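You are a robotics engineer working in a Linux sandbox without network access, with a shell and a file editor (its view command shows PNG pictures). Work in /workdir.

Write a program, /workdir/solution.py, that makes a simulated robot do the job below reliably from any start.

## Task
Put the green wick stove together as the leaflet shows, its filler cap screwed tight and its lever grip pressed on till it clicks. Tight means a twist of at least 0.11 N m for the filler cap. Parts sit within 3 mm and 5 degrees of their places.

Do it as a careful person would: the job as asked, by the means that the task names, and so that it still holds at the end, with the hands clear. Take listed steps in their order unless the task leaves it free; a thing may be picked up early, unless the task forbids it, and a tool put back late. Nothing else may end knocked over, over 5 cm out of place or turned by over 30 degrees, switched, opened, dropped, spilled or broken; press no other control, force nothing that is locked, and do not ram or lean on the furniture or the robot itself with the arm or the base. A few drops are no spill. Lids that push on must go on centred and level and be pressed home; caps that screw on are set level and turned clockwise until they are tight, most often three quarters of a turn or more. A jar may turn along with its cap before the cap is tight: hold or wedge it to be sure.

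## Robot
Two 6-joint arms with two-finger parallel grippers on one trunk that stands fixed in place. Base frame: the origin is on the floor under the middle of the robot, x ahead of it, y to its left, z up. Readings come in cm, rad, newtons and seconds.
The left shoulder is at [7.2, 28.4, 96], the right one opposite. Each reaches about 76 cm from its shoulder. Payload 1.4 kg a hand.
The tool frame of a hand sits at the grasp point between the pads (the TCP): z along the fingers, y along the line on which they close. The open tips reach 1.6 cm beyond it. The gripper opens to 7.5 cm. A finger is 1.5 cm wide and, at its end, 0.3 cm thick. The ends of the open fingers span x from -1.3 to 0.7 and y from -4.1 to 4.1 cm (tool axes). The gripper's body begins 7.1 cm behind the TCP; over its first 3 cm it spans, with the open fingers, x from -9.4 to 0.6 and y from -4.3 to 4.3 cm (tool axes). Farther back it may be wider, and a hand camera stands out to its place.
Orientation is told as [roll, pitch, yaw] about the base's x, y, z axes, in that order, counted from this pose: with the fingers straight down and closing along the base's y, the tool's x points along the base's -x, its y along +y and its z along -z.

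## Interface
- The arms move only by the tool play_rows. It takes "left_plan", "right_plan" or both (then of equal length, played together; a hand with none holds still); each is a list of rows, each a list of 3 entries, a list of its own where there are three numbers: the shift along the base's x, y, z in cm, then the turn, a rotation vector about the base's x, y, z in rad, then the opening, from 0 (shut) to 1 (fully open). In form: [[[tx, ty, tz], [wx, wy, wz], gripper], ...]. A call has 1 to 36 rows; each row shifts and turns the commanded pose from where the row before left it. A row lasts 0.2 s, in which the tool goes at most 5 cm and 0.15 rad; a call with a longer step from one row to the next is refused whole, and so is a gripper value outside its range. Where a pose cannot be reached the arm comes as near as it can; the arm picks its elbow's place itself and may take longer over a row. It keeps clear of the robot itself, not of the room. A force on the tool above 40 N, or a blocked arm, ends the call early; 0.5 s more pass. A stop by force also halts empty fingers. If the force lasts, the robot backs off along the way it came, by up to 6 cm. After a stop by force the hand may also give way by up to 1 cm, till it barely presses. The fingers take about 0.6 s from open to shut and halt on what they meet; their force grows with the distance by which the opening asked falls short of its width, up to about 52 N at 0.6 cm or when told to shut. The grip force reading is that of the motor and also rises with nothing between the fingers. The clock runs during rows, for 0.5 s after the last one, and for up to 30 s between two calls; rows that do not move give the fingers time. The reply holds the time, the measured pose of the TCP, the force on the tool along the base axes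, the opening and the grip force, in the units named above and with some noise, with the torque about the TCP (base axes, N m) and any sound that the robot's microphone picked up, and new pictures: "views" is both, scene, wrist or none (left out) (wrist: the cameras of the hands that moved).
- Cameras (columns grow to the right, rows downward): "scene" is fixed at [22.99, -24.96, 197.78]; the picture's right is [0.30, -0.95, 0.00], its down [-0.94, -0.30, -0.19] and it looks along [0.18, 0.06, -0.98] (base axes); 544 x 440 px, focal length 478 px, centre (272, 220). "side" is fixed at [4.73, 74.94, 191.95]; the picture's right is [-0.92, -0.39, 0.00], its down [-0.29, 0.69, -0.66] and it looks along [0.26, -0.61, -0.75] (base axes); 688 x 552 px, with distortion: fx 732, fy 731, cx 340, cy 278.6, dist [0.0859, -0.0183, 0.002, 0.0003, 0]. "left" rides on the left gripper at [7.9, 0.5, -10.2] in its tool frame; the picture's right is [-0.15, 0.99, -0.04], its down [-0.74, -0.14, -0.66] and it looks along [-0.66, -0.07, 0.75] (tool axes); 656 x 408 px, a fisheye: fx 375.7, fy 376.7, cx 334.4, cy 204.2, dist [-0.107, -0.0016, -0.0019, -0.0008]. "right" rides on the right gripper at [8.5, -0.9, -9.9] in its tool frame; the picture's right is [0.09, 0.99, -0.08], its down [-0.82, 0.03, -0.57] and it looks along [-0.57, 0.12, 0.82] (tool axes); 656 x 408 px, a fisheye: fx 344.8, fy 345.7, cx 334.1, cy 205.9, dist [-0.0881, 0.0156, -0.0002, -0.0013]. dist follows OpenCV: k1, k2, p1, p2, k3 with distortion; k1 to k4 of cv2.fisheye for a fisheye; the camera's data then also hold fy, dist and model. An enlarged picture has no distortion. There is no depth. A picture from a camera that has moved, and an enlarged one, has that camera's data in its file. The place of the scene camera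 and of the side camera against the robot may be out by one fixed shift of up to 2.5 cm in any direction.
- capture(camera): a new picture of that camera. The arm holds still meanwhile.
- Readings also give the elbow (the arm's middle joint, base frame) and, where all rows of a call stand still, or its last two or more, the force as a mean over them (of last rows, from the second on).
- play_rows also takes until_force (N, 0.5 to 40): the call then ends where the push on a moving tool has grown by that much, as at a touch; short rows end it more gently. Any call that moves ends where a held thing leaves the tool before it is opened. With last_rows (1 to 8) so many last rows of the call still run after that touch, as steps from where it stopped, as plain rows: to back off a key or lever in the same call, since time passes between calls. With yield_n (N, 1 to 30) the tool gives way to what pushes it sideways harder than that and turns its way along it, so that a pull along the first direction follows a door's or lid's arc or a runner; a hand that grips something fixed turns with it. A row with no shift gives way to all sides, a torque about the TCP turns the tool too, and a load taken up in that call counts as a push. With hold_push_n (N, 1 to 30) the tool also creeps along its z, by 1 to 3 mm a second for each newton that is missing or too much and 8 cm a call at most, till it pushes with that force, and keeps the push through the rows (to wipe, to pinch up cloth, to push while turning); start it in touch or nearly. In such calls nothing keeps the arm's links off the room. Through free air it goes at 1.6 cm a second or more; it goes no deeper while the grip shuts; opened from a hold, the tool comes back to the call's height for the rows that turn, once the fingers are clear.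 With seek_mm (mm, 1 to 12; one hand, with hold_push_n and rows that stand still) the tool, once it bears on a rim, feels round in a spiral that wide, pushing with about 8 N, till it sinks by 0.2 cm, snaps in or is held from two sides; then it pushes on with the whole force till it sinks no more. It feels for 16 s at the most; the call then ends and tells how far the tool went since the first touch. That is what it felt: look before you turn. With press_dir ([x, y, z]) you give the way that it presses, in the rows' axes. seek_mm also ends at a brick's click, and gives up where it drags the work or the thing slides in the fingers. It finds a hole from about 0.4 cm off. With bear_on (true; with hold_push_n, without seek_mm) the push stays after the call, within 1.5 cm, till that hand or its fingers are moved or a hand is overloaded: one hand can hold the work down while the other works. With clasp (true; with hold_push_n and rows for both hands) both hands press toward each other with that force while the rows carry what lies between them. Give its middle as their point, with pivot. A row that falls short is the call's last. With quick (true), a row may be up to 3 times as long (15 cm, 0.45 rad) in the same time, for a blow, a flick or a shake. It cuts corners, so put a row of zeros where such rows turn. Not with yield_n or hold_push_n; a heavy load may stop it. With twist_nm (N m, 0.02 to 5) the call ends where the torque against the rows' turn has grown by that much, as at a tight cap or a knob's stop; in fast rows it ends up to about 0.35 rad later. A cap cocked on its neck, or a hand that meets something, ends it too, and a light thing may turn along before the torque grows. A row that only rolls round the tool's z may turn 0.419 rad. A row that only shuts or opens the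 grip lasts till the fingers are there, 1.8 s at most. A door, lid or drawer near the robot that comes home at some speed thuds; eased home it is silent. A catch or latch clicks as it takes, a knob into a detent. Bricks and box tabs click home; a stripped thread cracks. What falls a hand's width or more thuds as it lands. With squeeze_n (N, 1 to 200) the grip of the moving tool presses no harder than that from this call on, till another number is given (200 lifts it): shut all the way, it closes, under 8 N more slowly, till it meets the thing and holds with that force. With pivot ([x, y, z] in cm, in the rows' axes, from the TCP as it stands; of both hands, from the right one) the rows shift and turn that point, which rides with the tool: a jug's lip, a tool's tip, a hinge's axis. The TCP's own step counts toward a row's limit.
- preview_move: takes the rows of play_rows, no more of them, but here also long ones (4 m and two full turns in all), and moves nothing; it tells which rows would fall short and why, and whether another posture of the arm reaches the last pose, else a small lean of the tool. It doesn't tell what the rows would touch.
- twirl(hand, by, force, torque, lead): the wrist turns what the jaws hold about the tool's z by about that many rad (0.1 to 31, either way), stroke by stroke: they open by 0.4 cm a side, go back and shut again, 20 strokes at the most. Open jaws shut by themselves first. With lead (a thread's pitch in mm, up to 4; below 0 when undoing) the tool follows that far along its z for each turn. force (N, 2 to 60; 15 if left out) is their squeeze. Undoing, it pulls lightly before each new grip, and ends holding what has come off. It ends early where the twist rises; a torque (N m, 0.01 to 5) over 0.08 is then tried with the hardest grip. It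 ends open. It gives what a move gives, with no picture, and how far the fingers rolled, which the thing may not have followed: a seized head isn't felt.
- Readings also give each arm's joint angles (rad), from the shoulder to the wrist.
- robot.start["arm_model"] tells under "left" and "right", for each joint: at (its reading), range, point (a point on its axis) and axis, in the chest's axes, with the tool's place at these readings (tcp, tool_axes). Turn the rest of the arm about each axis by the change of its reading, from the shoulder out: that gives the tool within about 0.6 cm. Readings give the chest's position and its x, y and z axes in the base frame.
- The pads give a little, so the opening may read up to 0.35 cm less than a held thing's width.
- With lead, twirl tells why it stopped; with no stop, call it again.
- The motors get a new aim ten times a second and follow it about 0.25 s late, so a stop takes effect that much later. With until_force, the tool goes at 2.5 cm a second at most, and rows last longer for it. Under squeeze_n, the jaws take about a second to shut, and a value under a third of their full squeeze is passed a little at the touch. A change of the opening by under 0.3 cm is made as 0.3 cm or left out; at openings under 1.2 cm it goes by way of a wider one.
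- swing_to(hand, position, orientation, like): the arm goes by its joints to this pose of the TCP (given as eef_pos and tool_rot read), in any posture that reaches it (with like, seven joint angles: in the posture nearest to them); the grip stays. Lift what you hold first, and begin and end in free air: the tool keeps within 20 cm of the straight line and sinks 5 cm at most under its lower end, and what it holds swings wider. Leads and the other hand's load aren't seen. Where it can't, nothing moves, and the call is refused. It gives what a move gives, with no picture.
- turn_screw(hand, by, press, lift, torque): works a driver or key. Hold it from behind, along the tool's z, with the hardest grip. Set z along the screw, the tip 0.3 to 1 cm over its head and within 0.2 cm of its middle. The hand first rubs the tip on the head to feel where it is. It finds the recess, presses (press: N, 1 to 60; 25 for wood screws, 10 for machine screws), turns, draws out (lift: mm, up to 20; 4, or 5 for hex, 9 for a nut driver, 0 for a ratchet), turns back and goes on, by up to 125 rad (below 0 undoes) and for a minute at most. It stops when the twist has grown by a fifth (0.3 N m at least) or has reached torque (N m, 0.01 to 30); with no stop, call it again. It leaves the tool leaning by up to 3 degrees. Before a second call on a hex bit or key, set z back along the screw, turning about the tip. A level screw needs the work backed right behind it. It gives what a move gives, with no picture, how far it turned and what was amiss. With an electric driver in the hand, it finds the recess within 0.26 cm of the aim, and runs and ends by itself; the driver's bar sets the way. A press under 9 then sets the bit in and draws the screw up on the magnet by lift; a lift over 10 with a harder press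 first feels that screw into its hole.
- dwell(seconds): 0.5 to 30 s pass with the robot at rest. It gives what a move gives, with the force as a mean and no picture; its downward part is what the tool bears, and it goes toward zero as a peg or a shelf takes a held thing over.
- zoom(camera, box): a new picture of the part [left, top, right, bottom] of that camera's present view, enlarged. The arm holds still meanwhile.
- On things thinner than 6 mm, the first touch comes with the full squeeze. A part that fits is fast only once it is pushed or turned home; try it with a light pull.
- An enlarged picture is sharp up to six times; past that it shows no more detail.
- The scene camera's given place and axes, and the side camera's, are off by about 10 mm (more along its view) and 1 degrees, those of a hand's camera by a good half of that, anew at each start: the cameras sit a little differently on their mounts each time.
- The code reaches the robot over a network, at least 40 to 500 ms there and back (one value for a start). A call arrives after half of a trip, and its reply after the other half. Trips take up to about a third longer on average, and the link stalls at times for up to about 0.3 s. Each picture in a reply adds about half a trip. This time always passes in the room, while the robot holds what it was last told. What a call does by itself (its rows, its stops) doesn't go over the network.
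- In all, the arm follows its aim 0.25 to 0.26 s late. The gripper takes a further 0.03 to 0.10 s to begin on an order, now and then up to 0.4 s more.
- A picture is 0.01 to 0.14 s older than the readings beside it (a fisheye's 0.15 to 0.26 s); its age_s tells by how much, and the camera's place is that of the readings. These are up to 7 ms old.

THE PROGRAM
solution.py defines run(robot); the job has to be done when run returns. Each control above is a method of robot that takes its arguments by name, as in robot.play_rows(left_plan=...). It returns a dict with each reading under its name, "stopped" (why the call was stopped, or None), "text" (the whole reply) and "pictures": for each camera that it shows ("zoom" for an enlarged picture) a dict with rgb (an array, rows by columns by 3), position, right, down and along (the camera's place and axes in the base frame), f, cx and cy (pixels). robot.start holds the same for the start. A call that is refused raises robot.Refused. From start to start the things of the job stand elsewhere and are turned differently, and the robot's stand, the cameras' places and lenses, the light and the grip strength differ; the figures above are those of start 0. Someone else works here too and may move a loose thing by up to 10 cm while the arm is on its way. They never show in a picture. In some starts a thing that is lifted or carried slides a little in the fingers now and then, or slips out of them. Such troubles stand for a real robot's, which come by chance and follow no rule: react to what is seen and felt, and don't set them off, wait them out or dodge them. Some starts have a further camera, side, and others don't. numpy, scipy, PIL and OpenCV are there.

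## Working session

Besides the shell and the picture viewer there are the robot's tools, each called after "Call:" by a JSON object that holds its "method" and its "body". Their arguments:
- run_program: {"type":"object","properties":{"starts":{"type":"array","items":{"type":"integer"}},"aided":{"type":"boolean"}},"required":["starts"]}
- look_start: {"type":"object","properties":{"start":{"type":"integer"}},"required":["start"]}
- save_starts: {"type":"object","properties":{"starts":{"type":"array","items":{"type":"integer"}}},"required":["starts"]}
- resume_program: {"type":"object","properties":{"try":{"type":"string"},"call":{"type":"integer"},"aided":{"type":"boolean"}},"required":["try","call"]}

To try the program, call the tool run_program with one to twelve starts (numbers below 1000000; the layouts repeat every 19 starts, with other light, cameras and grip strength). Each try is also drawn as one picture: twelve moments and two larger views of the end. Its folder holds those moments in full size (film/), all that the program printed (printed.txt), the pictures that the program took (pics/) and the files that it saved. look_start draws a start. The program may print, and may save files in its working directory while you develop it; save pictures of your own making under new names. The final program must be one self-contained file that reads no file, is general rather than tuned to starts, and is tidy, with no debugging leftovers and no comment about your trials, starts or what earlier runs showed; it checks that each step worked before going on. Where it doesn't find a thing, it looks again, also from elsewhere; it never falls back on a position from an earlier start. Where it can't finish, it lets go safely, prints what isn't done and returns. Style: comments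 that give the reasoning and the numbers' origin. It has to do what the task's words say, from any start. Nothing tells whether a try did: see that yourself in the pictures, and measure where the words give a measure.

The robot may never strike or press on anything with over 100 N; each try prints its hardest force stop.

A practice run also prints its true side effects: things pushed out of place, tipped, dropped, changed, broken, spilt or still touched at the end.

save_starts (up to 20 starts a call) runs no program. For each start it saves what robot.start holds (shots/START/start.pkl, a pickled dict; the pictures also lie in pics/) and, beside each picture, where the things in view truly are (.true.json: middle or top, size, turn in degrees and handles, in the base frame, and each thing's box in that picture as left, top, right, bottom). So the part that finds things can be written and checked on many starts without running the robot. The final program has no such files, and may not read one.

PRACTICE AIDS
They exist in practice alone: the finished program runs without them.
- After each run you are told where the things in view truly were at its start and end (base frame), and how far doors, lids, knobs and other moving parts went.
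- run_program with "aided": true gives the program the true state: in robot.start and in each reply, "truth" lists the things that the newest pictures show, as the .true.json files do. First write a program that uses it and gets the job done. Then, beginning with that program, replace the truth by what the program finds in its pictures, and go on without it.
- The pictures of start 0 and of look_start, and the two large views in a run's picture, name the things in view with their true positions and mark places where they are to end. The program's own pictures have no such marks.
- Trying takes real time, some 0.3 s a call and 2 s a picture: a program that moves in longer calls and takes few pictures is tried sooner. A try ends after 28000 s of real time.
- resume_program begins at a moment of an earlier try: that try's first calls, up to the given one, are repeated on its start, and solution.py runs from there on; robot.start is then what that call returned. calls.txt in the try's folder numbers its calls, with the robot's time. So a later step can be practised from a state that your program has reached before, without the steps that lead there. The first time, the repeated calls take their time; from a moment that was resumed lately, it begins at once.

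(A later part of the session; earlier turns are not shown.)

```bash
cd /workdir; ls; ls src; wc -l src/*.py
```

```text
dev
exp
old
pics
runs
shots
solution.py
src
start0
tmp
tools
HEAD.txt
__pycache__
a_geom.py
b_shape.py
c_belief.py
d_view.py
e_kin.py
f_parts.py
g_arm.py
h_world.py
i_hunt.py
j_route.py
k_survey.py
l_plan.py
m_handle.py
n_job.py
   101 src/a_geom.py
   242 src/b_shape.py
    84 src/c_belief.py
   191 src/d_view.py
    95 src/e_kin.py
   105 src/f_parts.py
   205 src/g_arm.py
   246 src/h_world.py
   163 src/i_hunt.py
   172 src/j_route.py
   253 src/k_survey.py
   307 src/l_plan.py
   464 src/m_handle.py
   131 src/n_job.py
  2759 total
```

```bash
cd /workdir; cat src/HEAD.txt; grep -n "SPAN\|skew\|AHEAD\|foot" src/*.py
```

```text
"""Puts the wick stove together.

Every part has a measured shape, whose edges are fitted to enlarged pictures. One Kalman filter
takes in all fits and so knows the parts' poses as well as the errors of the cameras and arms.
For each step a grasp is chosen that serves both where the part is and where it belongs, if need
be by way of a stop on the table. One arm carries, the other watches from the side, and the part
is looked at before it is taken, before it goes in, before it is let go and after.
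"""
src/e_kin.py:8:AHEAD = np.array([40.0, 0, 0])  # from an arm's foot; by the cameras, it is read right there to 3 mm
src/e_kin.py:27:        self.foot = chest @ pose([*point[0, :2], point[1, 2]])
src/e_kin.py:76:        """The twist (motion of the point AHEAD, rotation) that each joint gives the tool."""
src/e_kin.py:78:        return turning(axes, points - AHEAD) + 1e-9 * np.eye(6)  # never quite singular
src/g_arm.py:48:    zeros, a little play in each, and a skew (a shift and a turn) of all that the hand reaches.
src/g_arm.py:49:    These are unknowns of the belief. The skew is made by the joints, and fixes on the tank show
src/g_arm.py:50:    that they turn for it by SPAN at the most: it fades as the arm gets straight."""
src/g_arm.py:52:    SPAN = 0.18  # rad
src/g_arm.py:63:        self.shoulder = Balls(self.linkage.foot[None, :3, 3], np.array([5.5]))
src/g_arm.py:66:        self.skew = belief.take(spread(0.3, 0.018))
src/g_arm.py:67:        ahead = self.linkage.jacobian(self.linkage.inverse(pose(AHEAD, FINGERS_DOWN)))
src/g_arm.py:68:        belief.tie(self.skew, self.zeros, -ahead * np.repeat([1, 0], 3)[:, None])
src/g_arm.py:81:        q = self.linkage.inverse(inv(self.linkage.foot) @ tool)
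src/g_arm.py:90:        return self.linkage.foot @ self.linkage.forward(q)
src/g_arm.py:95:        turns = np.linalg.inv(self.linkage.jacobian(q)) @ x[self.skew]
src/g_arm.py:96:        return (turns / np.maximum(norm(turns) / self.SPAN, 1)[..., None] + self.linkage.sag(q)
src/g_arm.py:104:        J, foot = np.zeros((6, len(self.belief.x))), self.linkage.foot
src/g_arm.py:106:        J[:, self.play] = J[:, self.zeros] = turning(axes @ foot[:3, :3].T, apply(foot, points))
src/g_arm.py:108:        turns = rates @ self.belief.x[self.skew]
src/g_arm.py:109:        if norm(turns) > self.SPAN:
src/g_arm.py:110:            rates = (rates - np.outer(unit(turns), unit(turns) @ rates)) * self.SPAN / norm(turns)
src/g_arm.py:111:        J[:, self.skew] = J[:, self.zeros] @ rates
src/g_arm.py:116:        angles = self.linkage.inverse(inv(self.linkage.foot) @ T)
src/g_arm.py:124:        elbow = self.linkage.inverse(inv(self.linkage.foot) @ T)[..., 2]
src/g_arm.py:132:        return apply(self.linkage.foot, centres), np.r_[np.full(len(mix), 4.8), on_tool[:, 3]]
src/g_arm.py:136:        return self.linkage.inverse(inv(self.linkage.foot) @ self.command) - self.q
src/j_route.py:64:    nodes = arm.linkage.inverse(inv(arm.linkage.foot) @ np.r_[above.reshape(-1, 4, 4), tools])
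src/j_route.py:125:    T = arm.linkage.foot @ pose(polar(26, angle, 7), hand_axes(angle, 0.35))
src/j_route.py:132:    random, foot, count = world.random, arm.linkage.foot[:3, 3], 2500
src/j_route.py:133:    places = foot * [1, 1, 0] + polar(random.uniform(18, 58, count),
src/j_route.py:134:                                      bearing(target - foot) + random.uniform(-1.2, 1.2, count),
src/k_survey.py:63:            if abs(target[1] - arm.linkage.foot[1, 3]) < 45:
src/l_plan.py:162:    a short part that lies swivels into jaws that are somewhat askew."""
src/l_plan.py:246:        reach = np.min([norm(ends - arm.linkage.foot[:3, 3]) for arm in world.arms], 0)
src/l_plan.py:271:    toward = np.sum(tops * unit(taker.linkage.foot[:3, 3] + 30 * UP - places), 1)
src/m_handle.py:85:            foot = rack.own(rod.T[:3, 3])
src/m_handle.py:86:            if rack.at(foot * [1, 1, 0])[2] < world.level + 0.35:  # the rack stands
src/m_handle.py:87:                if foot[2] > 5.7:
src/m_handle.py:92:            if rod.name == "wick" or foot[2] > 5.7:
src/m_handle.py:235:    part, foot, load = arm.held, arm.linkage.foot[:3, 3], load_balls(arm)
src/m_handle.py:237:        turn = about(2, bearing(spot - foot)) @ about(1, -lean) @ about(2, -arm.q[0])
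src/m_handle.py:269:    def foot(self):
src/m_handle.py:306:            self.arm.settle(self.tool(height + 0.8), 0.15, self.foot)
src/m_handle.py:312:        self.arm.settle(self.tool(height + 0.35), 0.05, self.foot)
src/m_handle.py:345:            self.arm.settle(self.tool(end), 0.06, self.foot, tries=3)
src/m_handle.py:374:            self.arm.settle(self.tool(0.4), 0.2, self.foot)
src/m_handle.py:407:        # The pin is outside the tank's foot. A push that leans inward doesn't tip the tank.
src/m_handle.py:411:                arm.bear(self.tool(self.height), force * way, self.foot, rest=2)
src/m_handle.py:416:            arm.bear(self.tool(self.height), share * force * way, self.foot)
src/m_handle.py:457:                arm.bear(self.tool(self.height), -self.PUSH * UP, self.foot)
```

Call:
{"method": "save_starts", "body": {"starts": [0]}}

```text
shots/0: start.pkl, pics/000_scene.true.json, pics/000_right.true.json, pics/000_left.true.json, pics/000_side.true.json
```

```bash
cd /workdir; cat src/g_arm.py; cat src/e_kin.py; cat src/c_belief.py
```

```text
from f_parts import *

# ---------------------------------------------------------------------------
# An arm: where it truly is, and how to get it somewhere
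# ---------------------------------------------------------------------------

FULL_GAP = 7.5
# Sections through a finger, from pictures of it: z, x from and to, y from and to its inner face.
FINGER = np.array([(-5.8, -8.85, 0.56, 0.4, 2.7), (-3.8, -4.39, 0.55, 0.24, 1.9),
                   (-1.16, -1.94, 0.53, 0.08, 0.79), (1.55, -0.57, 0.55, 0.0, 0.3)])


class Trouble(Exception):
    """A step didn't work out."""


@functools.lru_cache(64)
def hand_shape(gap):
    pieces = [block([(x, side * (gap / 2 + y), section[0]) for section in pair
                     for x in section[1:3] for y in section[3:]], BLACK)
              for side in (-1, 1) for pair in zip(FINGER, FINGER[1:])]
    half = max(4.5, gap / 2 + 2.9)
    return Shape(*pieces, box((-9.4, 0.6), (-half, half), (-9.2, -5.8), BLACK, edges=False))


@functools.lru_cache(64)
def hand_balls(gap):
    """The hand as rows of x, y, z and radius: motor, camera and its stalk, body, fingers."""
    balls = [(-4.4, 0, z, 3.2) for z in (-11, -14, -17)] + [(9.6, 0, -12, 2.2)]
    balls += [(8.4, 0, -10.5, 1.6)] + [(x, 0, -12.2, 1.2) for x in (0, 2, 4, 6)]
    across = max(3.2, gap / 2 + 1.6) * np.linspace(-1, 1, 4)
    balls += [(x, y, -7.7, 1.6) for x in np.linspace(-8, -0.8, 4) for y in across]
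    for z in (1.42, 0.9, 0.3, -0.4, -1.16, -2, -2.9, -3.8, -4.8, -5.8):
        x0, x1, y0, y1 = (np.interp(z, FINGER[:, 0], column) for column in FINGER.T[1:])
        r = (y1 - y0) / 2
        balls += [(x, side * (gap / 2 + y0 + r), z, r)
                  for x in np.linspace(x0 + r, x1 - r, 3 if z > -4 else 4) for side in (-1, 1)]
    return np.array(balls)


def camera_pose(picture):
    axes = np.transpose([picture["right"], picture["down"], picture["along"]])
    return pose(picture["position"], rot(rotvec(axes)))


class Arm:
    """The readings come from the motors. The true tool pose T follows from them with the joints'
    zeros, a little play in each, and a skew (a shift and a turn) of all that the hand reaches.
    These are unknowns of the belief. The skew is made by the joints, and fixes on the tank show
    that they turn for it by SPAN at the most: it fades as the arm gets straight."""

    SPAN = 0.18  # rad
    PLAY = np.diag(np.square([0.0012, 0.001, 0.0012, 0.0022, 0.0022, 0.002]))  # scatter of fixes
    LASH = 0.0015  # rad by which the turntable trails its motor, which no weight takes up
    STIFFNESS = np.array([80, 80, 80, 10, 10, 10])  # N m per rad: force read against joint lag

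    def __init__(self, world, side):
        start, belief = world.robot.start, world.belief
        self.world, self.side, self.belief = world, side, belief
        self.outward = 1 if side == "left" else -1
        self.linkage = Linkage(start, side)
        # The robot halts a hand that comes this near to its own shoulder.
        self.shoulder = Balls(self.linkage.foot[None, :3, 3], np.array([5.5]))
        # The hand's 2 to 6 degrees come mostly from the wrist.
        self.zeros, self.play = belief.take(spread(0.012, 0.045)), belief.take(self.PLAY)
        self.skew = belief.take(spread(0.3, 0.018))
        ahead = self.linkage.jacobian(self.linkage.inverse(pose(AHEAD, FINGERS_DOWN)))
        belief.tie(self.skew, self.zeros, -ahead * np.repeat([1, 0], 3)[:, None])
        self.held, self.width = None, 0.0  # the part in the jaws, and how wide it is there
        self.lash, self.q = 0.0, None
        self.read(start)
        mount = inv(self.as_read(self.q)) @ camera_pose(start["pictures"][side])
        self.camera = Frame(belief, self, mount, spread(0.5, 0.009))
        self.opening = FULL_GAP
        # The soft joints trail their command: in free air by `droop`, and by more under a force.
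        self.command, self.droop = self.as_read(self.q), np.zeros(6)

    def read(self, reply):
        axes = Rotation.from_euler("xyz", reply[self.side + "_tool_rot"]).as_matrix()
        tool = pose(reply[self.side + "_eef_pos"], axes @ FINGERS_DOWN)
        q = self.linkage.inverse(inv(self.linkage.foot) @ tool)
        if self.q is not None:
            self.lash = np.clip(self.lash - (q[0] - self.q[0]), -self.LASH, self.LASH)
            self.belief.fade(self.play, np.exp(-0.003 - norm(q - self.q) / 0.8), self.PLAY)
        self.q, self.gap = q, reply[self.side + "_finger_gap"]
        self.force = np.array(reply[self.side + "_ft_force"], float)
        self.moment = np.array(reply[self.side + "_moment"], float)

    def as_read(self, q):
        return self.linkage.foot @ self.linkage.forward(q)

    def offsets(self, q):
        """By how much the joints truly lie beyond these readings."""
        x = self.belief.x
        turns = np.linalg.inv(self.linkage.jacobian(q)) @ x[self.skew]
        return (turns / np.maximum(norm(turns) / self.SPAN, 1)[..., None] + self.linkage.sag(q)
                + x[self.zeros] + x[self.play] + [self.lash, 0, 0, 0, 0, 0])

    @property
    def T(self):
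        return self.as_read(self.q + self.offsets(self.q))

    def twists(self):
        J, foot = np.zeros((6, len(self.belief.x))), self.linkage.foot
        _, points, axes = self.linkage.chain(self.q + self.offsets(self.q))
        J[:, self.play] = J[:, self.zeros] = turning(axes @ foot[:3, :3].T, apply(foot, points))
        rates = np.linalg.inv(self.linkage.jacobian(self.q))
        turns = rates @ self.belief.x[self.skew]
        if norm(turns) > self.SPAN:
            rates = (rates - np.outer(unit(turns), unit(turns) @ rates)) * self.SPAN / norm(turns)
        J[:, self.skew] = J[:, self.zeros] @ rates
        return J

    def joints(self, T):
        """The readings at which the tool truly is at T."""
        angles = self.linkage.inverse(inv(self.linkage.foot) @ T)
        q = self.q
        for _ in range(4):
            q = angles - self.offsets(q)
        return q

    def leeway(self, T):
        """Radians left to the nearest limit, for the joints as read and for the true elbow."""
        elbow = self.linkage.inverse(inv(self.linkage.foot) @ T)[..., 2]
        return np.minimum(self.linkage.leeway(self.joints(T)), elbow - self.linkage.limits[2, 0])

    def balls(self, q, on_tool):
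        """Centres and radii for the links and for balls that ride on the tool, at readings q."""
        tool, points, _ = self.linkage.chain(q + self.offsets(q))
        mix = np.maximum(0, 1 - np.abs(np.r_[np.linspace(1.4, 3, 9), 3.5][:, None] - np.arange(6)))
        centres = np.concatenate([mix @ points, apply(tool, on_tool[:, :3])], -2)
        return apply(self.linkage.foot, centres), np.r_[np.full(len(mix), 4.8), on_tool[:, 3]]

    @property
    def lead(self):
        return self.linkage.inverse(inv(self.linkage.foot) @ self.command) - self.q

    @property
    def strain(self):
        """The cm by which the tool would move if nothing held it back."""
        return between(self.as_read(self.q), self.as_read(self.q + self.lead - self.droop))[:3]

    def play_rows(self, commands, rest=1, **options):
        """Command these poses, one in each row, and add some still rows."""
        commands = [self.command, *commands]
        commands = np.array(commands + commands[-1:] * rest)
        for first in range(0, len(commands) - 1, 36):
            batch = commands[first:first + 37]
            rows = [[step[:3], step[3:], float(self.opening / FULL_GAP)]
                    for step in between(batch[:-1], batch[1:]).tolist()]
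            reply = self.world.call("play_rows", **{self.side + "_plan": rows}, **options)
            self.command = batch[-1]
            if reply["stopped"] or "out of reach" in reply["text"]:
                self.command, self.droop = self.as_read(self.q), np.zeros(6)
                raise Trouble(reply["stopped"] or f"the {self.side} arm fell short")

    def follow(self, path, pace, **options):
        """Go through the readings in `path` at `pace` cm a row, easing in and out."""
        path = np.concatenate([[self.q], np.reshape(path, (-1, 6))]) + self.lead
        fine = np.concatenate([np.linspace(a, b, 20) for a, b in zip(path, path[1:])])
        steps = between(self.as_read(fine[:-1]), self.as_read(fine[1:]))
        # 36 cm to the radian keeps a turn within its limit as long as a shift is.
        way = np.r_[0, np.cumsum(np.maximum(norm(steps[:, :3]), 36 * norm(steps[:, 3:])))]
        ease = [0.3, 0.6] if way[-1] > 2 * pace else []
        rows = np.cumsum(ease + [1] * int(way[-1] / pace + 1 - 2 * sum(ease)) + ease[::-1])
        stops = np.transpose([np.interp(rows / rows[-1] * way[-1], way, joint) for joint in fine.T])
        self.play_rows(self.as_read(stops), **options)

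    def slide(self, T, pace=1.5, **options):
        """Go in a straight line."""
        line = nudge(self.T, np.linspace(0, between(self.T, T), 6)[1:])
        self.follow(self.joints(line), pace, **options)

    def lift(self, T, pace=1.5):
        """Go straight up to T. A load makes the arm sag, which a second go makes up for."""
        self.slide(T, pace)
        if T[2, 3] - self.T[2, 3] > 0.3:
            self.slide(T, pace)

    def bear(self, T, force, point, **options):
        """Go to T and press with a force at that point of the tool. Each joint is commanded just
        as far beyond as its spring needs, so that the soft wrist doesn't fold under the load."""
        lead = self.droop + self.linkage.torques(self.q, force, point) / self.STIFFNESS
        self.follow(self.joints(T) + lead - self.lead, 3.0, **options)

    def relax(self):
        """Take the strain out of the joints."""
        self.follow(self.q + self.droop - self.lead, 2.0)

    def settle(self, T, within, point=(0, 0, 0), tries=8):
        """Friction leaves the soft joints a little off their aim: correct until that point of
        the tool is within so many cm of where T puts it. Returns how far off it is."""
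        for turn in range(tries + 1):
            miss = norm((apply(self.T, point) - apply(T, point)) * [1, 1, 0.5])
            miss = max(miss, 6 * norm(between(self.T, T)[3:]))
            if miss < within * (1 + 0.15 * turn) or turn == tries:
                return miss
            if turn and norm(self.strain) > 2.2:
                self.relax()
                raise Trouble(f"something is in the {self.side} hand's way")
            self.follow(self.joints(T), 2.0)

    def set_gap(self, gap):
        self.opening = gap
        self.play_rows([], rest=2)
from d_view import *

# ---------------------------------------------------------------------------
# The arm's geometry
# ---------------------------------------------------------------------------

FINGERS_DOWN = np.diag([-1.0, 1.0, -1.0])
AHEAD = np.array([40.0, 0, 0])  # from an arm's foot; by the cameras, it is read right there to 3 mm


def hand_axes(yaw, tilt):
    """Jaws closing level; the fingers are raised by `tilt` from straight down toward `yaw`."""
    return about(2, yaw) @ about(1, -np.asarray(tilt)) @ FINGERS_DOWN


class Linkage:
    """Joints: turntable, shoulder, elbow, wrist pitch, wrist yaw, roll. Both arms are counted
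    like the right one (the left one's readings are mirrored), with a straight wrist yaw at 0."""

    def __init__(self, start, side):
        model = start["arm_model"][side]
        used = [0, 1, 3, 4, 5, 6]  # the model's third joint is a dummy
        at, limits, point, axis = (np.array(model[key], float)[used]
                                   for key in ("at", "range", "point", "axis"))
        wrist = point[4] + axis[4] * (axis[4] @ (point[5] - point[4]))
        chest = pose(start["chest position"], np.transpose(start["chest axes"]))
        self.foot = chest @ pose([*point[0, :2], point[1, 2]])
        self.shoulder = norm((point[1] - point[0])[:2])
        upper, fore = point[2] - point[1], point[3] - point[2]
        self.lengths = np.array([norm(upper), norm(fore), norm(wrist - point[3])])
        self.crook = at[2] - np.arccos(unit(upper) @ unit(fore))
        self.tool = np.array(model["tool_axes"]) @ (model["tcp"] - wrist)
        self.limits = limits - np.array([0, 0, 0, 0, np.pi / 2, 0])[:, None]
        self.limits[2, 0] = self.crook + 0.2  # a nearly straight arm can't correct its reach

    def chain(self, q):
        """The tool's pose, and a point on and the direction of each joint's axis."""
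        table = about(2, q[..., 0])
        out, across = table[..., 0], table[..., 1]
        leans = np.cumsum(q[..., 1:4], -1) - [0, self.crook, 0]
        points = [0 * out, self.shoulder * out]
        for i, length in enumerate(self.lengths):
            lean = leans[..., i, None]
            points.append(points[-1] + length * (np.sin(lean) * out + np.cos(lean) * UP))
        wrist = table @ about(1, leans[..., 2])
        R = wrist @ about(0, q[..., 4]) @ about(2, q[..., 5])
        axes = [table[..., 2], across, across, across, wrist[..., 0], R[..., 2]]
        return (pose(points[-1] + R @ self.tool, R), np.stack(points + points[-1:], -2),
                np.stack(axes, -2))

    def forward(self, q):
        return self.chain(q)[0]

    def inverse(self, T):
        """The elbow-up joint angles for tool poses; a straight elbow where they are too far."""
        R = T[..., :3, :3]
        wrist = T[..., :3, 3] - R @ self.tool
        q0 = np.arctan2(wrist[..., 1], wrist[..., 0])
        R = about(2, -q0) @ R
        lean = np.arctan2(R[..., 0, 2], R[..., 2, 2]) % (2 * np.pi)
        upper, fore, last = self.lengths
        out = norm(wrist[..., :2]) - self.shoulder - last * np.sin(lean)
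        high = wrist[..., 2] - last * np.cos(lean)
        cosine = (out ** 2 + high ** 2 - upper ** 2 - fore ** 2) / (2 * upper * fore)
        bend = np.arccos(np.clip(cosine, -1, 1))
        q1 = np.arctan2(out, high) - np.arctan2(fore * np.sin(bend), upper + fore * np.cos(bend))
        q2 = bend + self.crook
        return np.stack([q0, q1, q2, lean - q1 - q2, -np.arcsin(np.clip(R[..., 1, 2], -1, 1)),
                         np.arctan2(R[..., 1, 0], R[..., 1, 1])], -1)

    def leeway(self, q):
        """Radians left to the nearest joint limit."""
        return np.minimum(q - self.limits[:, 0], self.limits[:, 1] - q).min(-1)

    def jacobian(self, q):
        """The twist (motion of the point AHEAD, rotation) that each joint gives the tool."""
        _, points, axes = self.chain(q)
        return turning(axes, points - AHEAD) + 1e-9 * np.eye(6)  # never quite singular

    def torques(self, q, force, point):
        """What the joints give (N m) to exert a force at a point of the tool."""
        T, points, axes = self.chain(q)
        return np.sum(axes * np.cross(apply(T, [point]) - points, force), -1) / 100

    def sag(self, q):
        """How far the links hang below their motors. The masses (kg) are rough; the give per
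        N m and the slack were fitted to hand-camera fixes on the tank."""
        T, points, axes = self.chain(q)
        ends = np.concatenate([points[..., 1:, :], apply(T, [[-4.4, 0, -4.6]])], -2)
        mass = np.array([0, 1.5, 1.0, 0.47, 0.4, 0.6])[:, None]
        beyond = np.triu(np.ones((6, 6)))
        lever = beyond @ (mass * (points + ends) / 2) - beyond @ mass * points
        torque = np.sum(axes * np.cross(lever, -0.0981 * UP), -1)
        return DEG * (torque * [0, 0.04, 0, 0.4, 0.2, 0]
                      + np.tanh(torque / 0.05) * [0, 0, 0, 0.06, 0.11, 0])
from b_shape import *

# ---------------------------------------------------------------------------
# What is known, and how well: one Kalman filter over all poses and calibrations
# ---------------------------------------------------------------------------


class Belief:
    """A Gaussian over unknowns that come in slots of six numbers."""

    SLOTS = 42  # 24 things, 2 fixed cameras, 4 for each arm, the table, the scale and spares

    def __init__(self):
        self.x = np.zeros(6 * self.SLOTS)
        self.P = np.zeros((len(self.x), len(self.x)))
        self.used = 0

    def take(self, doubt):
        slot = slice(self.used, self.used + 6)
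        self.used += 6
        self.P[slot, slot] = doubt
        return slot

    def tie(self, slot, other, gain):
        """Say that a slot goes along with another one by this matrix, besides its own doubt."""
        self.P[slot] += gain @ self.P[other]
        self.P[:, slot] += self.P[:, other] @ gain.T

    def fade(self, slot, keep, doubt):
        """Keep that share of what is known of a slot, and fill up with fresh doubt."""
        self.x[slot] *= keep
        self.P[slot] *= keep
        self.P[:, slot] *= keep
        self.P[slot, slot] += (1 - keep ** 2) * doubt


def spread(cm, rad, centre=(0, 0, 0)):
    """The covariance of a pose that may be shifted by `cm` and turned by `rad` (one number, or
    one for each axis) about a centre that is given from its origin."""
    lever = np.eye(6)
    lever[:3, 3:] = np.cross(centre, np.eye(3)).T
    root = lever * np.r_[np.broadcast_to(cm, 3), np.broadcast_to(rad, 3)]
    return root @ root.T


def turning(axes, centre):
    """Twists (motion of the world's origin, rotation) of turns about axes through a centre."""
    return np.swapaxes(np.concatenate([np.cross(centre, axes), axes], -1), -1, -2)


class Frame:
    """A pose on a parent frame: a first guess, nudged by one slot of the belief."""

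    def __init__(self, belief, parent, guess, doubt):
        self.belief, self.parent, self.guess = belief, parent, guess
        self.slot = belief.take(doubt)

    @property
    def local(self):
        return nudge(self.guess, self.belief.x[self.slot])

    @property
    def T(self):
        return self.local if self.parent is None else self.parent.T @ self.local

    def twists(self):
        """How the pose moves with each number of the belief."""
        if self.parent is None:
            J, outer = np.zeros((6, len(self.belief.x))), np.eye(4)
        else:
            J, outer = self.parent.twists(), self.parent.T
        J[:3, self.slot][:, :3] = outer[:3, :3]
        J[:, self.slot][:, 3:] = turning(outer[:3, :3].T, (outer @ self.local)[:3, 3])
        return J

    def put(self, parent, T, doubt):
        """Start afresh from the pose T in the room, as a child of another frame."""
        self.parent, self.guess = parent, inv(parent.T) @ T
        self.belief.fade(self.slot, 0, doubt)

    def loosen(self, doubt):
        self.guess = self.local
        self.belief.x[self.slot] = 0
        self.belief.P[self.slot, self.slot] += doubt
```

```bash
cd /workdir; cat src/k_survey.py; cat tools/build.py; cat tools/dev.py
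```

```text
from j_route import *

# ---------------------------------------------------------------------------
# The first look round, and getting to know the robot's own errors
# ---------------------------------------------------------------------------

ANYWHERE = spread([2.5, 2.5, 0.01], [0.001, 0.001, 0.15])
IN_RACK = spread([0.08, 0.08, 0.05], [0.02, 0.02, 0])  # the holes are wider than the rods
SWEEP = [(47.0, y) for y in range(-74, 80, 25)]  # pictures round these cover the work area
SURE = 0.62  # the merit that true finds pass in a close-up


def panorama(world, name):
    """All that a fixed camera sees, three times as sharp: nine enlarged pictures joined."""
    third = np.array(world.robot.start["pictures"][name]["rgb"].shape[1::-1]) / 3
    tiles = [world.zoom(name, [*third * tile, *third * tile + third]) for tile in np.ndindex(3, 3)]
    f = np.median([tile.f for tile in tiles])
    low = f * np.min([-(tile.centre + 0.5) / tile.f for tile in tiles], 0)
    high = f * np.max([(tile.size - tile.centre - 0.5) / tile.f for tile in tiles], 0)
    width, height = np.round(high - low).astype(int)
    rgb = np.zeros((height, width, 3), np.uint8)
    for tile in tiles:
        placing = np.c_[np.eye(2) * f / tile.f, -low - 0.5 - tile.centre * f / tile.f]
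        cv2.warpAffine(np.ascontiguousarray(tile.rgb), placing, (width, height), rgb,
                       borderMode=cv2.BORDER_TRANSPARENT)
    return View(name, dict(rgb=rgb, f=f, cx=-low[0], cy=-low[1]), tiles[0].T)


def spot(world, view, part, ways):
    """Search a view for a part and check the best finds in a close-up: merit and pose."""
    area = WORK_AREA + [35 * (part.name == "leaflet"), 0]
    checked = [(0.0, T) for T in (np.eye(4), *part.examined)]
    for merit, T in Hunt(world, view, part, area).finds(ways):
        thing, enough = part.placed(T), len(checked) > len(part.examined) + 3
        if merit < max([0.45] + [best - 0.25 for best, _ in checked]) or enough:
            break
        if all(norm(thing.middle - part.placed(old).middle) > 2 for _, old in checked):
            close = world.close_up(view.name, extent(thing), 0.03) or view
            checked.append(Hunt(world, close, part, area).finds(ways, around(thing.middle, 1.6))[0])
    return max(checked, key=lambda found: found[0])


def find(world, view, part, ways):
    """Where on the table a view shows a part with all that stands on it; else None."""
    last, riders = part.T, world.on(part.frame)
    need = SURE - 0.12 * (part.searches > 0)  # what a later search finds is examined from near by
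    shapes = guises(part, riders)
    world.parts = [other for other in world.parts if other not in riders]
    for part.shape in shapes:
        merit, T = spot(world, view, part, ways)
        if merit >= need:
            break
    part.shape = SHAPES[part.name]
    world.parts += riders
    part.frame.put(world.table, last, NO_SLACK)
    return T if merit >= need else None


def sweep(world, places=SWEEP):
    """Views of the table from the hands' cameras, for what the fixed ones don't show."""
    for arm in world.arms:
        for target in np.insert(places, 2, world.level, 1):
            if abs(target[1] - arm.linkage.foot[1, 3]) < 45:
                poses = varied(arm, viewpoints(world, arm, target, 6)[0], 2)
                for _ in tour(world, arm, poses, 5):
                    yield world.close_up(arm.side, target + circle(24, 8))
        park(world, arm)


def check_cameras(world, tank):
    """Tie the fixed cameras to the tank, and do without a side camera that doesn't show it."""
    for name in world.fixed:
        view = world.close_up(name, extent(tank), 0.06)
        if not world.sight(view, tank, need=0.7) and name == "side":
            del world.cameras[name]


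def calibrate(world, arm, tank):
    """The hands are read some degrees off. Views of the tank from many postures tell by what."""
    poses = varied(arm, viewpoints(world, arm, tank.middle, 7)[0], 9)
    for turn, _ in enumerate(tour(world, arm, poses, 6)):
        view = world.close_up(arm.side, extent(tank), 0.12 if turn < 2 else 0.03)
        # The filter's first steps are too long for its linear model: trust them less.
        world.belief.fade(arm.play, 0, arm.PLAY * max(1, 4 - turn) ** 2)
        world.sight(view, tank, need=0.7)
        world.belief.fade(arm.play, 0, arm.PLAY)
    park(world, arm)


def fill(world, rack, cameras):
    """Stand a rod in each hole. The three that look the most like posts are taken for them."""
    holes, leads = rack.at(RACK_HOLES[rack.name]), []
    views = [world.close_up(name, np.r_[holes, holes + 15 * UP]) for name in cameras]
    for hole in holes:
        leads.append(0.0)
        for view, name in itertools.product(filter(None, views), RODS):
            thing = Thing(name, SHAPES[name], pose(hole), world.scale)
            outline = Outline(view, thing, world.scenery())
            if len(outline) > 8:
                leads[-1] += np.mean(outline.search(5)[1]) * (1 if name == "post" else -1)
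    for hole, lead in zip(holes, leads):
        rod = world.add("wick", rack.frame, pose(hole), IN_RACK)
        rod.known, rod.like_post = True, lead
    for rank, rod in enumerate(sorted(world.named(*RODS), key=lambda rod: -rod.like_post)):
        rod.name = "post" if rank < len(SOCKETS) else "wick"
        rod.shape = SHAPES[rod.name]


def search(world, views, needed):
    """Go through views for the missing parts, resting in their usual way, till these are seen."""
    for view in filter(None, views):
        for part in list(world.missing):
            T = find(world, view, part, rests(part)[:1])
            if T is None:
                continue
            part.frame.put(world.table, T, ANYWHERE)
            if part.name != "leaflet":
                world.look({part: NO_SLACK}, cameras=[view.name])
            admit(world, part, sorted({view.name, *world.fixed}))
            if part is world.tank:
                check_cameras(world, part)
        if all(part.known for part in needed):
            return


def admit(world, part, cameras):
    world.missing.remove(part)
    world.parts.append(part)
    if part.name in RACK_HOLES and not part.known:
        fill(world, part, cameras)
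    part.known, part.searches = True, 0


def vacancies(world, part):
    """The seats and racks' holes that are free for a part: their bases, and poses on these."""
    own = seats(part.name, part.scale) if part.name in SEAT_DEPTH else []
    places = [(world.tank, seat) for seat in own]
    for rack in world.named(*RACK_HOLES) if part.name in RODS else ():
        places += [(rack, hole) for hole in pose(np.array(RACK_HOLES[rack.name]) * part.scale)]
    rivals = [other for other in world.named(part.name, *RODS) if other is not part]
    return [(base, local) for base, local in places
            if all(norm((base.T @ local - other.T)[:3, 3]) > 1.5 for other in rivals)]


def lookouts(world, place):
    """Views to search for what was last at that place, the cheapest first."""
    for name in 2 * world.fixed:
        for arm in world.arms:
            park(world, arm)
        yield panorama(world, name)
    yield from sweep(world, [place[:2]])
    yield from sweep(world)


def leads(world, part):
    """Where a missing part may be, as frames and poses. It may have fallen over, and if it was
    last over a hole or a seat, it may have dropped into that."""
    for base, local in vacancies(world, part):
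        if norm((base.T @ local - part.T)[:2, 3]) < 1.4:
            yield base.frame, respun(part.name, base.T @ local, part.T)
    for view in filter(None, lookouts(world, part.middle)):
        T = find(world, view, part, rests(part))
        if T is not None:
            yield world.table, T


def play(part):
    """How far off a part may come to rest when it is let go. A wick's tube leaves it little."""
    guided = part.name == "wick" and part.frame.parent is not part.world.table
    return IN_RACK if guided else spread([0.4, 0.4, 0.3], 0.05)


def examine(world, part, base, T):
    """See from near by whether a missing part is about at T, either way up. Gives the evidence,
    to which one view adds 0.4 at the most, and the part's base, pose and doubt."""
    belief, slot, last, outcomes = world.belief, part.frame.slot, part.T, []
    part.frame.put(base, T, NO_SLACK)
    top = np.r_[part.middle[:2], extent(part)[:, 2].max() + 0.5]
    for arm in world.arms:
        with contextlib.suppress(Trouble):
            watch(world, arm, top, [world.other(arm).T])
    views, before = world.close_ups(extent(part)), (belief.x, belief.P)
    is_fallen = base is world.table and part.name in SEAT_DEPTH
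    for face in faces(part):
        belief.x, belief.P = map(np.copy, before)
        part.frame.put(base, T @ face, ON_TABLE if base is world.table else IN_RACK)
        world.locate(views, part, PROPPED if is_fallen else play(part))
        evidence = sum(max(world.margin(view, part, 0.4), -0.2) for view in views)
        outcomes.append((evidence, base, part.T, belief.P[slot, slot]))
    belief.x, belief.P = before
    part.frame.put(world.table, last, NO_SLACK)
    part.examined.append(T)
    return max(outcomes, key=lambda outcome: outcome[0])


def retrieve(world):
    """Search for each missing part, but give it up after the second time. A find that only one
    view bears out is taken only when there is nowhere else to look."""
    for part in [part for part in world.missing if part.searches < 2]:
        # Where it has been tried for in vain again and again, something else may look like it.
        part.examined = [part.T] * (world.mishaps >= 3 and not part.searches)
        part.searches += 1
        best = (0.05,)
        for lead in leads(world, part):
            best = max(best, examine(world, part, *lead), key=lambda outcome: outcome[0])
            if best[0] > 0.42:
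                break
        if best[1:]:
            part.frame.put(*best[1:])
            admit(world, part, list(world.cameras))
    if world.tank in world.missing:
        raise Trouble("the tank is nowhere to be seen")


def survey(world):
    for arm in world.arms:
        park(world, arm)
    names = ["tank", "ring", "stand", "shield", "wide sleeve", "leaflet", "narrow sleeve",
             "long rack", "short rack", "spreader", "grip", "cap"]  # the plainest to see first
    world.missing = [Part(world, name, world.table, np.eye(4), ANYWHERE) for name in names]
    needed = [part for part in world.missing if part.name != "leaflet"]  # that is just in the way
    world.tank = needed[0]
    views = (panorama(world, name) for name in ("scene", "side") if name in world.fixed)
    search(world, views, needed)
    if not world.tank.known:
        search(world, sweep(world), [world.tank])
    if not world.tank.known:
        raise Trouble("the tank is nowhere to be seen")
    for arm in world.arms:
        calibrate(world, arm, world.tank)
    world.missing = [part for part in needed if not part.known]
    retrieve(world)
    world.top = ConvexHull(extent(*world.parts)[:, :2]).equations


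def displaced(world, parts, cameras):
    """Those parts that aren't where they were: a glance at all, a close look at doubtful ones."""
    parts = [part for part in parts if part.name != "leaflet"]
    views = [world.close_up(name, extent(*parts)) for name in cameras if parts]
    for part in parts:
        fits = (world.match(view, part, NO_SLACK) for view in filter(None, views))
        is_doubtful = any(fit and fit.support < 0.55 for fit in fits)
        if is_doubtful and world.look({part: NUDGED})[0] is False:
            yield part


def take_stock(world):
    """Someone may have moved a thing: see if all is in its place, and look round for what isn't."""
    strays = list(displaced(world, world.on(world.table), ["scene"]))
    for part in strays:
        world.mislay(part)
    if strays or world.mishaps:
        retrieve(world)
"""Concatenate src/*.py into one file."""
import glob,re,sys
head=open('/workdir/src/HEAD.txt').read()
parts=[re.sub(r'^from [a-z]_\w+ import \*\n+','',open(f).read()).strip('\n') for f in sorted(glob.glob('/workdir/src/[a-z]_*.py'))]
out=sys.argv[1] if len(sys.argv)>1 else '/workdir/solution.py'
open(out,'w').write(head+'\n\n\n'.join(parts)+'\n')
import sys
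open('/workdir/solution.py','w').write('''import sys,os; sys.path.insert(0,'/workdir/dev')
from harness import *
def run(robot):
    full(robot,*%s.get(int(os.getcwd().split('start')[-1]),()))
'''%(sys.argv[1] if len(sys.argv)>1 else '{}'))
```

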